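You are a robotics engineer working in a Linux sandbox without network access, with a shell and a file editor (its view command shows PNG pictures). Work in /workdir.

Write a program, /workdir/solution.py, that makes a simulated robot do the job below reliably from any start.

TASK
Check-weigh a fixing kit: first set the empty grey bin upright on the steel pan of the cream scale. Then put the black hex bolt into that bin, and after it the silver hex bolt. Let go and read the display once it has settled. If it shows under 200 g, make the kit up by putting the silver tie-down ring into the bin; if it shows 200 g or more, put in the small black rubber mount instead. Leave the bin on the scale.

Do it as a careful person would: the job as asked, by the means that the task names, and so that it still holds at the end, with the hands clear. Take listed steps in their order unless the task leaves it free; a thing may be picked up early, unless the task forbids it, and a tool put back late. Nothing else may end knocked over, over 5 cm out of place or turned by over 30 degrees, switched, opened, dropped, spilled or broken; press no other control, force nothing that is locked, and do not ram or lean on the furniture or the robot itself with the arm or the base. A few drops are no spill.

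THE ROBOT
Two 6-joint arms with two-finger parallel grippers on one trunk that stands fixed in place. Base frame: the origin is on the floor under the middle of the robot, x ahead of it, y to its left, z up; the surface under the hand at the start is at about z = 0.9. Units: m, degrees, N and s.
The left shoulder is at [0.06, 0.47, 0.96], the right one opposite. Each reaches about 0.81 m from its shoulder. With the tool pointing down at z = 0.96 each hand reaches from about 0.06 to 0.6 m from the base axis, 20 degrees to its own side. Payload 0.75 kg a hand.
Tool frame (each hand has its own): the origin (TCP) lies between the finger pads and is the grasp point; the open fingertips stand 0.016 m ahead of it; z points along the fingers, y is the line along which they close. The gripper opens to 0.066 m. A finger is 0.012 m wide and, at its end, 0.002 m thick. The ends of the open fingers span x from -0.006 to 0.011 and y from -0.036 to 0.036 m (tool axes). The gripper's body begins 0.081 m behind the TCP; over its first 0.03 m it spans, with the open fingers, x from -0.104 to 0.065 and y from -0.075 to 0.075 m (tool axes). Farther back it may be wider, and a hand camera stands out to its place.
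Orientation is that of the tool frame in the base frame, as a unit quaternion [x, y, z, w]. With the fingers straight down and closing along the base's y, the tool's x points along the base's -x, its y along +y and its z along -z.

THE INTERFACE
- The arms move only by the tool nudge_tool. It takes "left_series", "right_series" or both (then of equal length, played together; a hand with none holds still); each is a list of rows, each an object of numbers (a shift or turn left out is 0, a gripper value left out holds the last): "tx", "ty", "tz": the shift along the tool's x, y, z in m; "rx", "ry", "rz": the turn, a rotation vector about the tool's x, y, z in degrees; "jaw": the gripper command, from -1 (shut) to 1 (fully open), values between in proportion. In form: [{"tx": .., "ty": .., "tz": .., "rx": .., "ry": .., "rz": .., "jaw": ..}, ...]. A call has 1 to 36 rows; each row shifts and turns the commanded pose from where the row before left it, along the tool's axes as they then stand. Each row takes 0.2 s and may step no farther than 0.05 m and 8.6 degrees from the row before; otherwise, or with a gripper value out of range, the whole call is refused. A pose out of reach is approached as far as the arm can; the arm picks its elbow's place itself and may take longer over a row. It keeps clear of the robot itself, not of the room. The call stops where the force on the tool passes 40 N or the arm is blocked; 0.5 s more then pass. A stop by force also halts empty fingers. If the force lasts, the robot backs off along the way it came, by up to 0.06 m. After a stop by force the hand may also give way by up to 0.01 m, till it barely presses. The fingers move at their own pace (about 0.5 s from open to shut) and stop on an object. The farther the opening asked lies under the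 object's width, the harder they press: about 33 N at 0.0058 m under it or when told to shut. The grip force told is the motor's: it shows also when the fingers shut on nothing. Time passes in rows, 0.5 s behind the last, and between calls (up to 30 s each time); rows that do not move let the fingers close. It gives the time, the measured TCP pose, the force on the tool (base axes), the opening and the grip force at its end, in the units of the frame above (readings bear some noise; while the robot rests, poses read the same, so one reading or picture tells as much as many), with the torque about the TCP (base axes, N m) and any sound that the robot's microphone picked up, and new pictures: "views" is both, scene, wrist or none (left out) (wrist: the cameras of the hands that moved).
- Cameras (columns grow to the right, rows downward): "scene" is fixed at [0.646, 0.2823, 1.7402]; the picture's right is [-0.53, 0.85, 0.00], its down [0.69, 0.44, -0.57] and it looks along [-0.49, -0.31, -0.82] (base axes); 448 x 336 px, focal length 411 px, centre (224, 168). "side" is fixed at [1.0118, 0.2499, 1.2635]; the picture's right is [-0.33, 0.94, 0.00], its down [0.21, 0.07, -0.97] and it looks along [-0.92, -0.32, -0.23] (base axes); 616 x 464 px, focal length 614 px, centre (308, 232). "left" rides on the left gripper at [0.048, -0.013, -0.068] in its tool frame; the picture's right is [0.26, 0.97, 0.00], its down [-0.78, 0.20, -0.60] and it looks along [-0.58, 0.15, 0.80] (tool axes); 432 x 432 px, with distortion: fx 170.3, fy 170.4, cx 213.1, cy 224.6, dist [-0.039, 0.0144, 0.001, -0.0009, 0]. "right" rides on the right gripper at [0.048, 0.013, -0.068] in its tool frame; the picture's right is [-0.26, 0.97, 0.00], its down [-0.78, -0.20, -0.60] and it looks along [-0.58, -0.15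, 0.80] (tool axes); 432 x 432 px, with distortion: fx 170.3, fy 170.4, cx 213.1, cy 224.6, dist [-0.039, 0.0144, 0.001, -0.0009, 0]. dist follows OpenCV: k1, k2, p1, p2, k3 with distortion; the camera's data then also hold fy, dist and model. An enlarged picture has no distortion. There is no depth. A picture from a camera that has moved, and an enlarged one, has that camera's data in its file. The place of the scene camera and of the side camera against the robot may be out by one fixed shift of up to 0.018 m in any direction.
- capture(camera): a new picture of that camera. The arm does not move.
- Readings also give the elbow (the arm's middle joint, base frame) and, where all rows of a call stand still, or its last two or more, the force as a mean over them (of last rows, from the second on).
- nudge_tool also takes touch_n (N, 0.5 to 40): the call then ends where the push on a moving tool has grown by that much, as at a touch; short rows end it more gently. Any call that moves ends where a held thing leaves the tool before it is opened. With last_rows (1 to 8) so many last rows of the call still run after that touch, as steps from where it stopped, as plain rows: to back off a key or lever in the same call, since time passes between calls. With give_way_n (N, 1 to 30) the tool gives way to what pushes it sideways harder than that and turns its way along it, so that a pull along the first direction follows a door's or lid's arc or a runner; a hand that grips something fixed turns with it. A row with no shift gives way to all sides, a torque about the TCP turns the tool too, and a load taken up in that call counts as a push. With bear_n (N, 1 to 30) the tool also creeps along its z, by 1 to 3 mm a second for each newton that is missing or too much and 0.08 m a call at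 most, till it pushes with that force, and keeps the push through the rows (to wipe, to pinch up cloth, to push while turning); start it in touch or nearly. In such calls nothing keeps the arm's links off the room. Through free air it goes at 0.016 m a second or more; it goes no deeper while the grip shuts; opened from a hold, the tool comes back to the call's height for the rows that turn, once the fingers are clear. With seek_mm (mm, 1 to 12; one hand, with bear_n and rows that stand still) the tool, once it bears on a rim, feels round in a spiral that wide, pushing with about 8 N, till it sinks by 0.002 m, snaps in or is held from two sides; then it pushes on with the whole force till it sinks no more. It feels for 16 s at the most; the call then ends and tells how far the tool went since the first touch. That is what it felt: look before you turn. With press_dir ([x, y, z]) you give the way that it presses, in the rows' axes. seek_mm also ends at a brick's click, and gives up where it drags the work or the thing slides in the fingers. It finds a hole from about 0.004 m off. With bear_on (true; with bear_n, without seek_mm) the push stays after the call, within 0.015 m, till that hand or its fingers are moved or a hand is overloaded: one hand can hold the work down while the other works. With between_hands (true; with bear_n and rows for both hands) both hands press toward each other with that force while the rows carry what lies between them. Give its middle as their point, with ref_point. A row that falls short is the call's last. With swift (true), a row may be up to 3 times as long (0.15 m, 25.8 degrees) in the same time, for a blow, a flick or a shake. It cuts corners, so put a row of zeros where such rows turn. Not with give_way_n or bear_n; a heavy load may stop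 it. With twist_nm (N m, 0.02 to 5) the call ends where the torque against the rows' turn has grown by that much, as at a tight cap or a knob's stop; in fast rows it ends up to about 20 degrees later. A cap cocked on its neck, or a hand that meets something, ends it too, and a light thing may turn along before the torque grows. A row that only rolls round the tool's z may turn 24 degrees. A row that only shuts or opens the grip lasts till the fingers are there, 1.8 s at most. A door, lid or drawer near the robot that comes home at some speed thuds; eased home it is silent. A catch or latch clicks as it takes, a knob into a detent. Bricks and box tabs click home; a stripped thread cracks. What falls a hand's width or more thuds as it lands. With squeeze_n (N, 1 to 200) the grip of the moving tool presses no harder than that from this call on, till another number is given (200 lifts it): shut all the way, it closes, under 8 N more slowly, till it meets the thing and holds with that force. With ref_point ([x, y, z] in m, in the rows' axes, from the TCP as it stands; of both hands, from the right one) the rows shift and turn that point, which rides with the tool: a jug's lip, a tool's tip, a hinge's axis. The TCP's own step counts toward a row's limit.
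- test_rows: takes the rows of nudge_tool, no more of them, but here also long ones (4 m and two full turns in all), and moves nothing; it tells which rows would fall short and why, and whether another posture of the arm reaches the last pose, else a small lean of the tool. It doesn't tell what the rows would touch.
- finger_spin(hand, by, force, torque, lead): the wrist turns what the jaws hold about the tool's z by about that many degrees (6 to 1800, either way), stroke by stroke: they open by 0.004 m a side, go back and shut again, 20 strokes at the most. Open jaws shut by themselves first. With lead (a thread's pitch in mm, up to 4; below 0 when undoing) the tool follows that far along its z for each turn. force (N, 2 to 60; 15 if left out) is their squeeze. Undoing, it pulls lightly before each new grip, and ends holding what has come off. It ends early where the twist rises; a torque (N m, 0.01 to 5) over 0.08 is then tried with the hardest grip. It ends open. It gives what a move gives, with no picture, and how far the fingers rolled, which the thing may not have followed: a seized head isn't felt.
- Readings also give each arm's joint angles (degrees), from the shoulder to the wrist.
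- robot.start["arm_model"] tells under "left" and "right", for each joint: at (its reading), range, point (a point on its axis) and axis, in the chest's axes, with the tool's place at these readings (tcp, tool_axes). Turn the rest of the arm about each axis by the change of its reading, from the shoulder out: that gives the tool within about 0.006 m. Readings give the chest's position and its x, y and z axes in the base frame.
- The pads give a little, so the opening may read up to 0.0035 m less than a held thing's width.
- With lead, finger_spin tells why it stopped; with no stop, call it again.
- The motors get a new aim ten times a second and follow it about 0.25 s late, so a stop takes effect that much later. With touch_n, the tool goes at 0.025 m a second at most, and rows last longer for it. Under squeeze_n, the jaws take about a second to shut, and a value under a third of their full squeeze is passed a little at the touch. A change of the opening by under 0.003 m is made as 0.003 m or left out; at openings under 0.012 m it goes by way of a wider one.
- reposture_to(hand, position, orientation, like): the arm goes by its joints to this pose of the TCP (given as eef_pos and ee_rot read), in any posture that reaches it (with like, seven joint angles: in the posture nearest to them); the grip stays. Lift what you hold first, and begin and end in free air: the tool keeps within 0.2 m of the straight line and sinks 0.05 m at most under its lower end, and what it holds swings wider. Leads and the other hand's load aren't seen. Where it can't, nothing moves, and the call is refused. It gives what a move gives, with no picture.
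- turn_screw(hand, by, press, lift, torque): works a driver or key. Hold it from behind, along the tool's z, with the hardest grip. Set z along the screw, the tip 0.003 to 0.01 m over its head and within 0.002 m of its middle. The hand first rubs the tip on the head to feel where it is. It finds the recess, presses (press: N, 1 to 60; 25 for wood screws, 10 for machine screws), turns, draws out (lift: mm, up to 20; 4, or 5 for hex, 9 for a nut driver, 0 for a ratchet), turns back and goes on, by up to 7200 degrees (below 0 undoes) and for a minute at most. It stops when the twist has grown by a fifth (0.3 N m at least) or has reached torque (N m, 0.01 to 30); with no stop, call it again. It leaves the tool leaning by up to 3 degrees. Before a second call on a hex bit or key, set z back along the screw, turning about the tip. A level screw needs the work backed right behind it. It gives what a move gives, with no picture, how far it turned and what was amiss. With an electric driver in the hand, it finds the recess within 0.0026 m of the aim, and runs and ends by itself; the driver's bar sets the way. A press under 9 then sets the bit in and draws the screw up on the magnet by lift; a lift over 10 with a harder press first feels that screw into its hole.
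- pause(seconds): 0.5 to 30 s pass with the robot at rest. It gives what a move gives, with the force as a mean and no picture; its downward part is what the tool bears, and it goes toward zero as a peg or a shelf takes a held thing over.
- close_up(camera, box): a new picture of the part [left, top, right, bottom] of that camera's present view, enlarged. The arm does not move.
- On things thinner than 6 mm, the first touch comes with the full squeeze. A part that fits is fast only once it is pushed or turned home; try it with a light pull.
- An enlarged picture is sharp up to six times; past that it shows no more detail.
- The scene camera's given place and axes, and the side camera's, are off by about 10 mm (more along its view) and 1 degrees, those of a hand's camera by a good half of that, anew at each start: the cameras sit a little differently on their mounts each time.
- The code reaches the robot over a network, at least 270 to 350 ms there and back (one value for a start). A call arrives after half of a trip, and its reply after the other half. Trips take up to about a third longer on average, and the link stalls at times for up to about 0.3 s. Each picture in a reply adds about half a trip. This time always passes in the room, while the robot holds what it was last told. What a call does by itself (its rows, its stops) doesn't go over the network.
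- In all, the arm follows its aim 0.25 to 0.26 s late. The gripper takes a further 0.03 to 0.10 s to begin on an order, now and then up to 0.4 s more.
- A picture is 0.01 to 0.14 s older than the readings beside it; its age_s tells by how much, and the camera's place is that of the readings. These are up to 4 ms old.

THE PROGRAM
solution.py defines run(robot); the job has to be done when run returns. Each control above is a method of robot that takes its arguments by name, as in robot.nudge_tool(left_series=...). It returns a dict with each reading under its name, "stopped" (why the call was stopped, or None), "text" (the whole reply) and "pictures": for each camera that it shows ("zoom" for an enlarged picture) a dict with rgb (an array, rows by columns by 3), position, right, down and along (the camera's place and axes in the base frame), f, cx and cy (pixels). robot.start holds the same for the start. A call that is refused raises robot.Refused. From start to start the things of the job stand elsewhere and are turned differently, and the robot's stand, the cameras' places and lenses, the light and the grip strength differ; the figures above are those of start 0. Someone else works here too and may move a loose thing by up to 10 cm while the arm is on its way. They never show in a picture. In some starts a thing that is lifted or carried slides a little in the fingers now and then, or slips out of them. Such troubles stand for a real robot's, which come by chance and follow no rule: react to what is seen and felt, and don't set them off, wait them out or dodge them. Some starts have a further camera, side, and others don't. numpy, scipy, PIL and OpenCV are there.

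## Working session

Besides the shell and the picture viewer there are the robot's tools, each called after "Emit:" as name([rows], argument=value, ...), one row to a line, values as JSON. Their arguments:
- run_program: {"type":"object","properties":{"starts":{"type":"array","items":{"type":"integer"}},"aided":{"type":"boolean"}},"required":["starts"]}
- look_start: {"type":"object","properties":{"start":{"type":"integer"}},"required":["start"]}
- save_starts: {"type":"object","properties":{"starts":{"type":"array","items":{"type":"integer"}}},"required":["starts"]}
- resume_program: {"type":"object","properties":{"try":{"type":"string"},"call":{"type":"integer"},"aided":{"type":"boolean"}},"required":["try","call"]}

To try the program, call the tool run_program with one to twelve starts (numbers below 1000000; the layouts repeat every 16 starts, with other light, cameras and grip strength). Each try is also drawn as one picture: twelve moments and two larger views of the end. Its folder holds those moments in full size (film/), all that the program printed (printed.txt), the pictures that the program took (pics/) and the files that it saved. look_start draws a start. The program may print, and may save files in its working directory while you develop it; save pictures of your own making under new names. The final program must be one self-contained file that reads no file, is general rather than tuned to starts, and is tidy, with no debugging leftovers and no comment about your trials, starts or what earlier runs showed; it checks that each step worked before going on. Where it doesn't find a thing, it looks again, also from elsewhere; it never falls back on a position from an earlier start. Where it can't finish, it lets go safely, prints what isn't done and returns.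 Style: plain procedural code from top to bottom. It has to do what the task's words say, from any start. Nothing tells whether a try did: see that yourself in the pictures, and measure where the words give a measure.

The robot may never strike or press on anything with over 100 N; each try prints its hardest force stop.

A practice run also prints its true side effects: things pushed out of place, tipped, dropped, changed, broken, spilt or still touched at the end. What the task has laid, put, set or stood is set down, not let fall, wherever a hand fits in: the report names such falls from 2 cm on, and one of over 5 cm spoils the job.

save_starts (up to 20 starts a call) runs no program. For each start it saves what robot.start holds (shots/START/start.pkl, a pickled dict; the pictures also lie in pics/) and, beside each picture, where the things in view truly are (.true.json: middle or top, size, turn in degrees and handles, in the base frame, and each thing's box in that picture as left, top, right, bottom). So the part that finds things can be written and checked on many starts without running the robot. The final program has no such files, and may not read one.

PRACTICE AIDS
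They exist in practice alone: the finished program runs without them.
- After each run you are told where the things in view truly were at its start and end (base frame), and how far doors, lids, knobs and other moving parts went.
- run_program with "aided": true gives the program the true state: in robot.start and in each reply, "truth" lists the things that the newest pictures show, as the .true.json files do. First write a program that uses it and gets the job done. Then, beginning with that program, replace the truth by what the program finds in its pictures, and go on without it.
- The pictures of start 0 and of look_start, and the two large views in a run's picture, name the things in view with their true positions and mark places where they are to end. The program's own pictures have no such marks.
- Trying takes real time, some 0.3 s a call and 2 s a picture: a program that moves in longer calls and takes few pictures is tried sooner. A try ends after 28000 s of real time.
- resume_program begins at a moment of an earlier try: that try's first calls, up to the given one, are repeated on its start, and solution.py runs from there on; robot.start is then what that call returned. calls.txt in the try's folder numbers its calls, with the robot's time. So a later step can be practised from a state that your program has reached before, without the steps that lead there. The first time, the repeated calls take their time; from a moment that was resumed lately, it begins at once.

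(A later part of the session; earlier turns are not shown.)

View /workdir/tmp/order2.png

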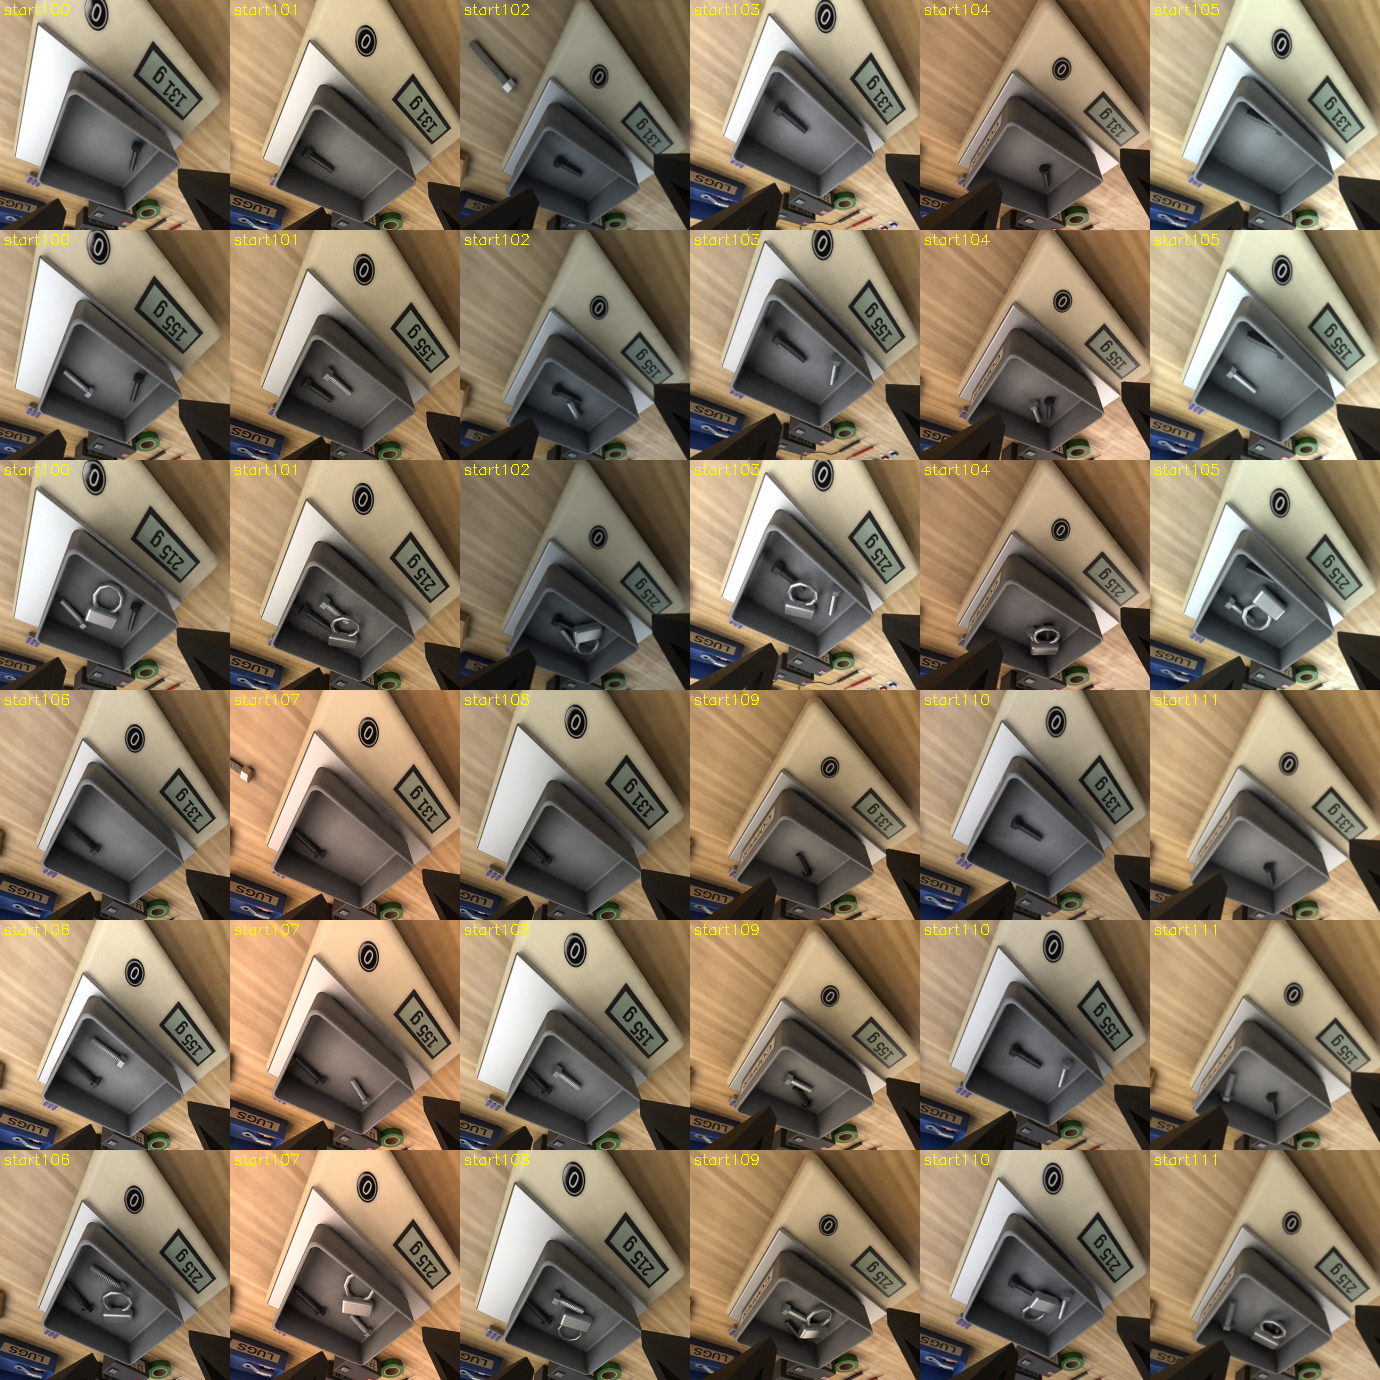

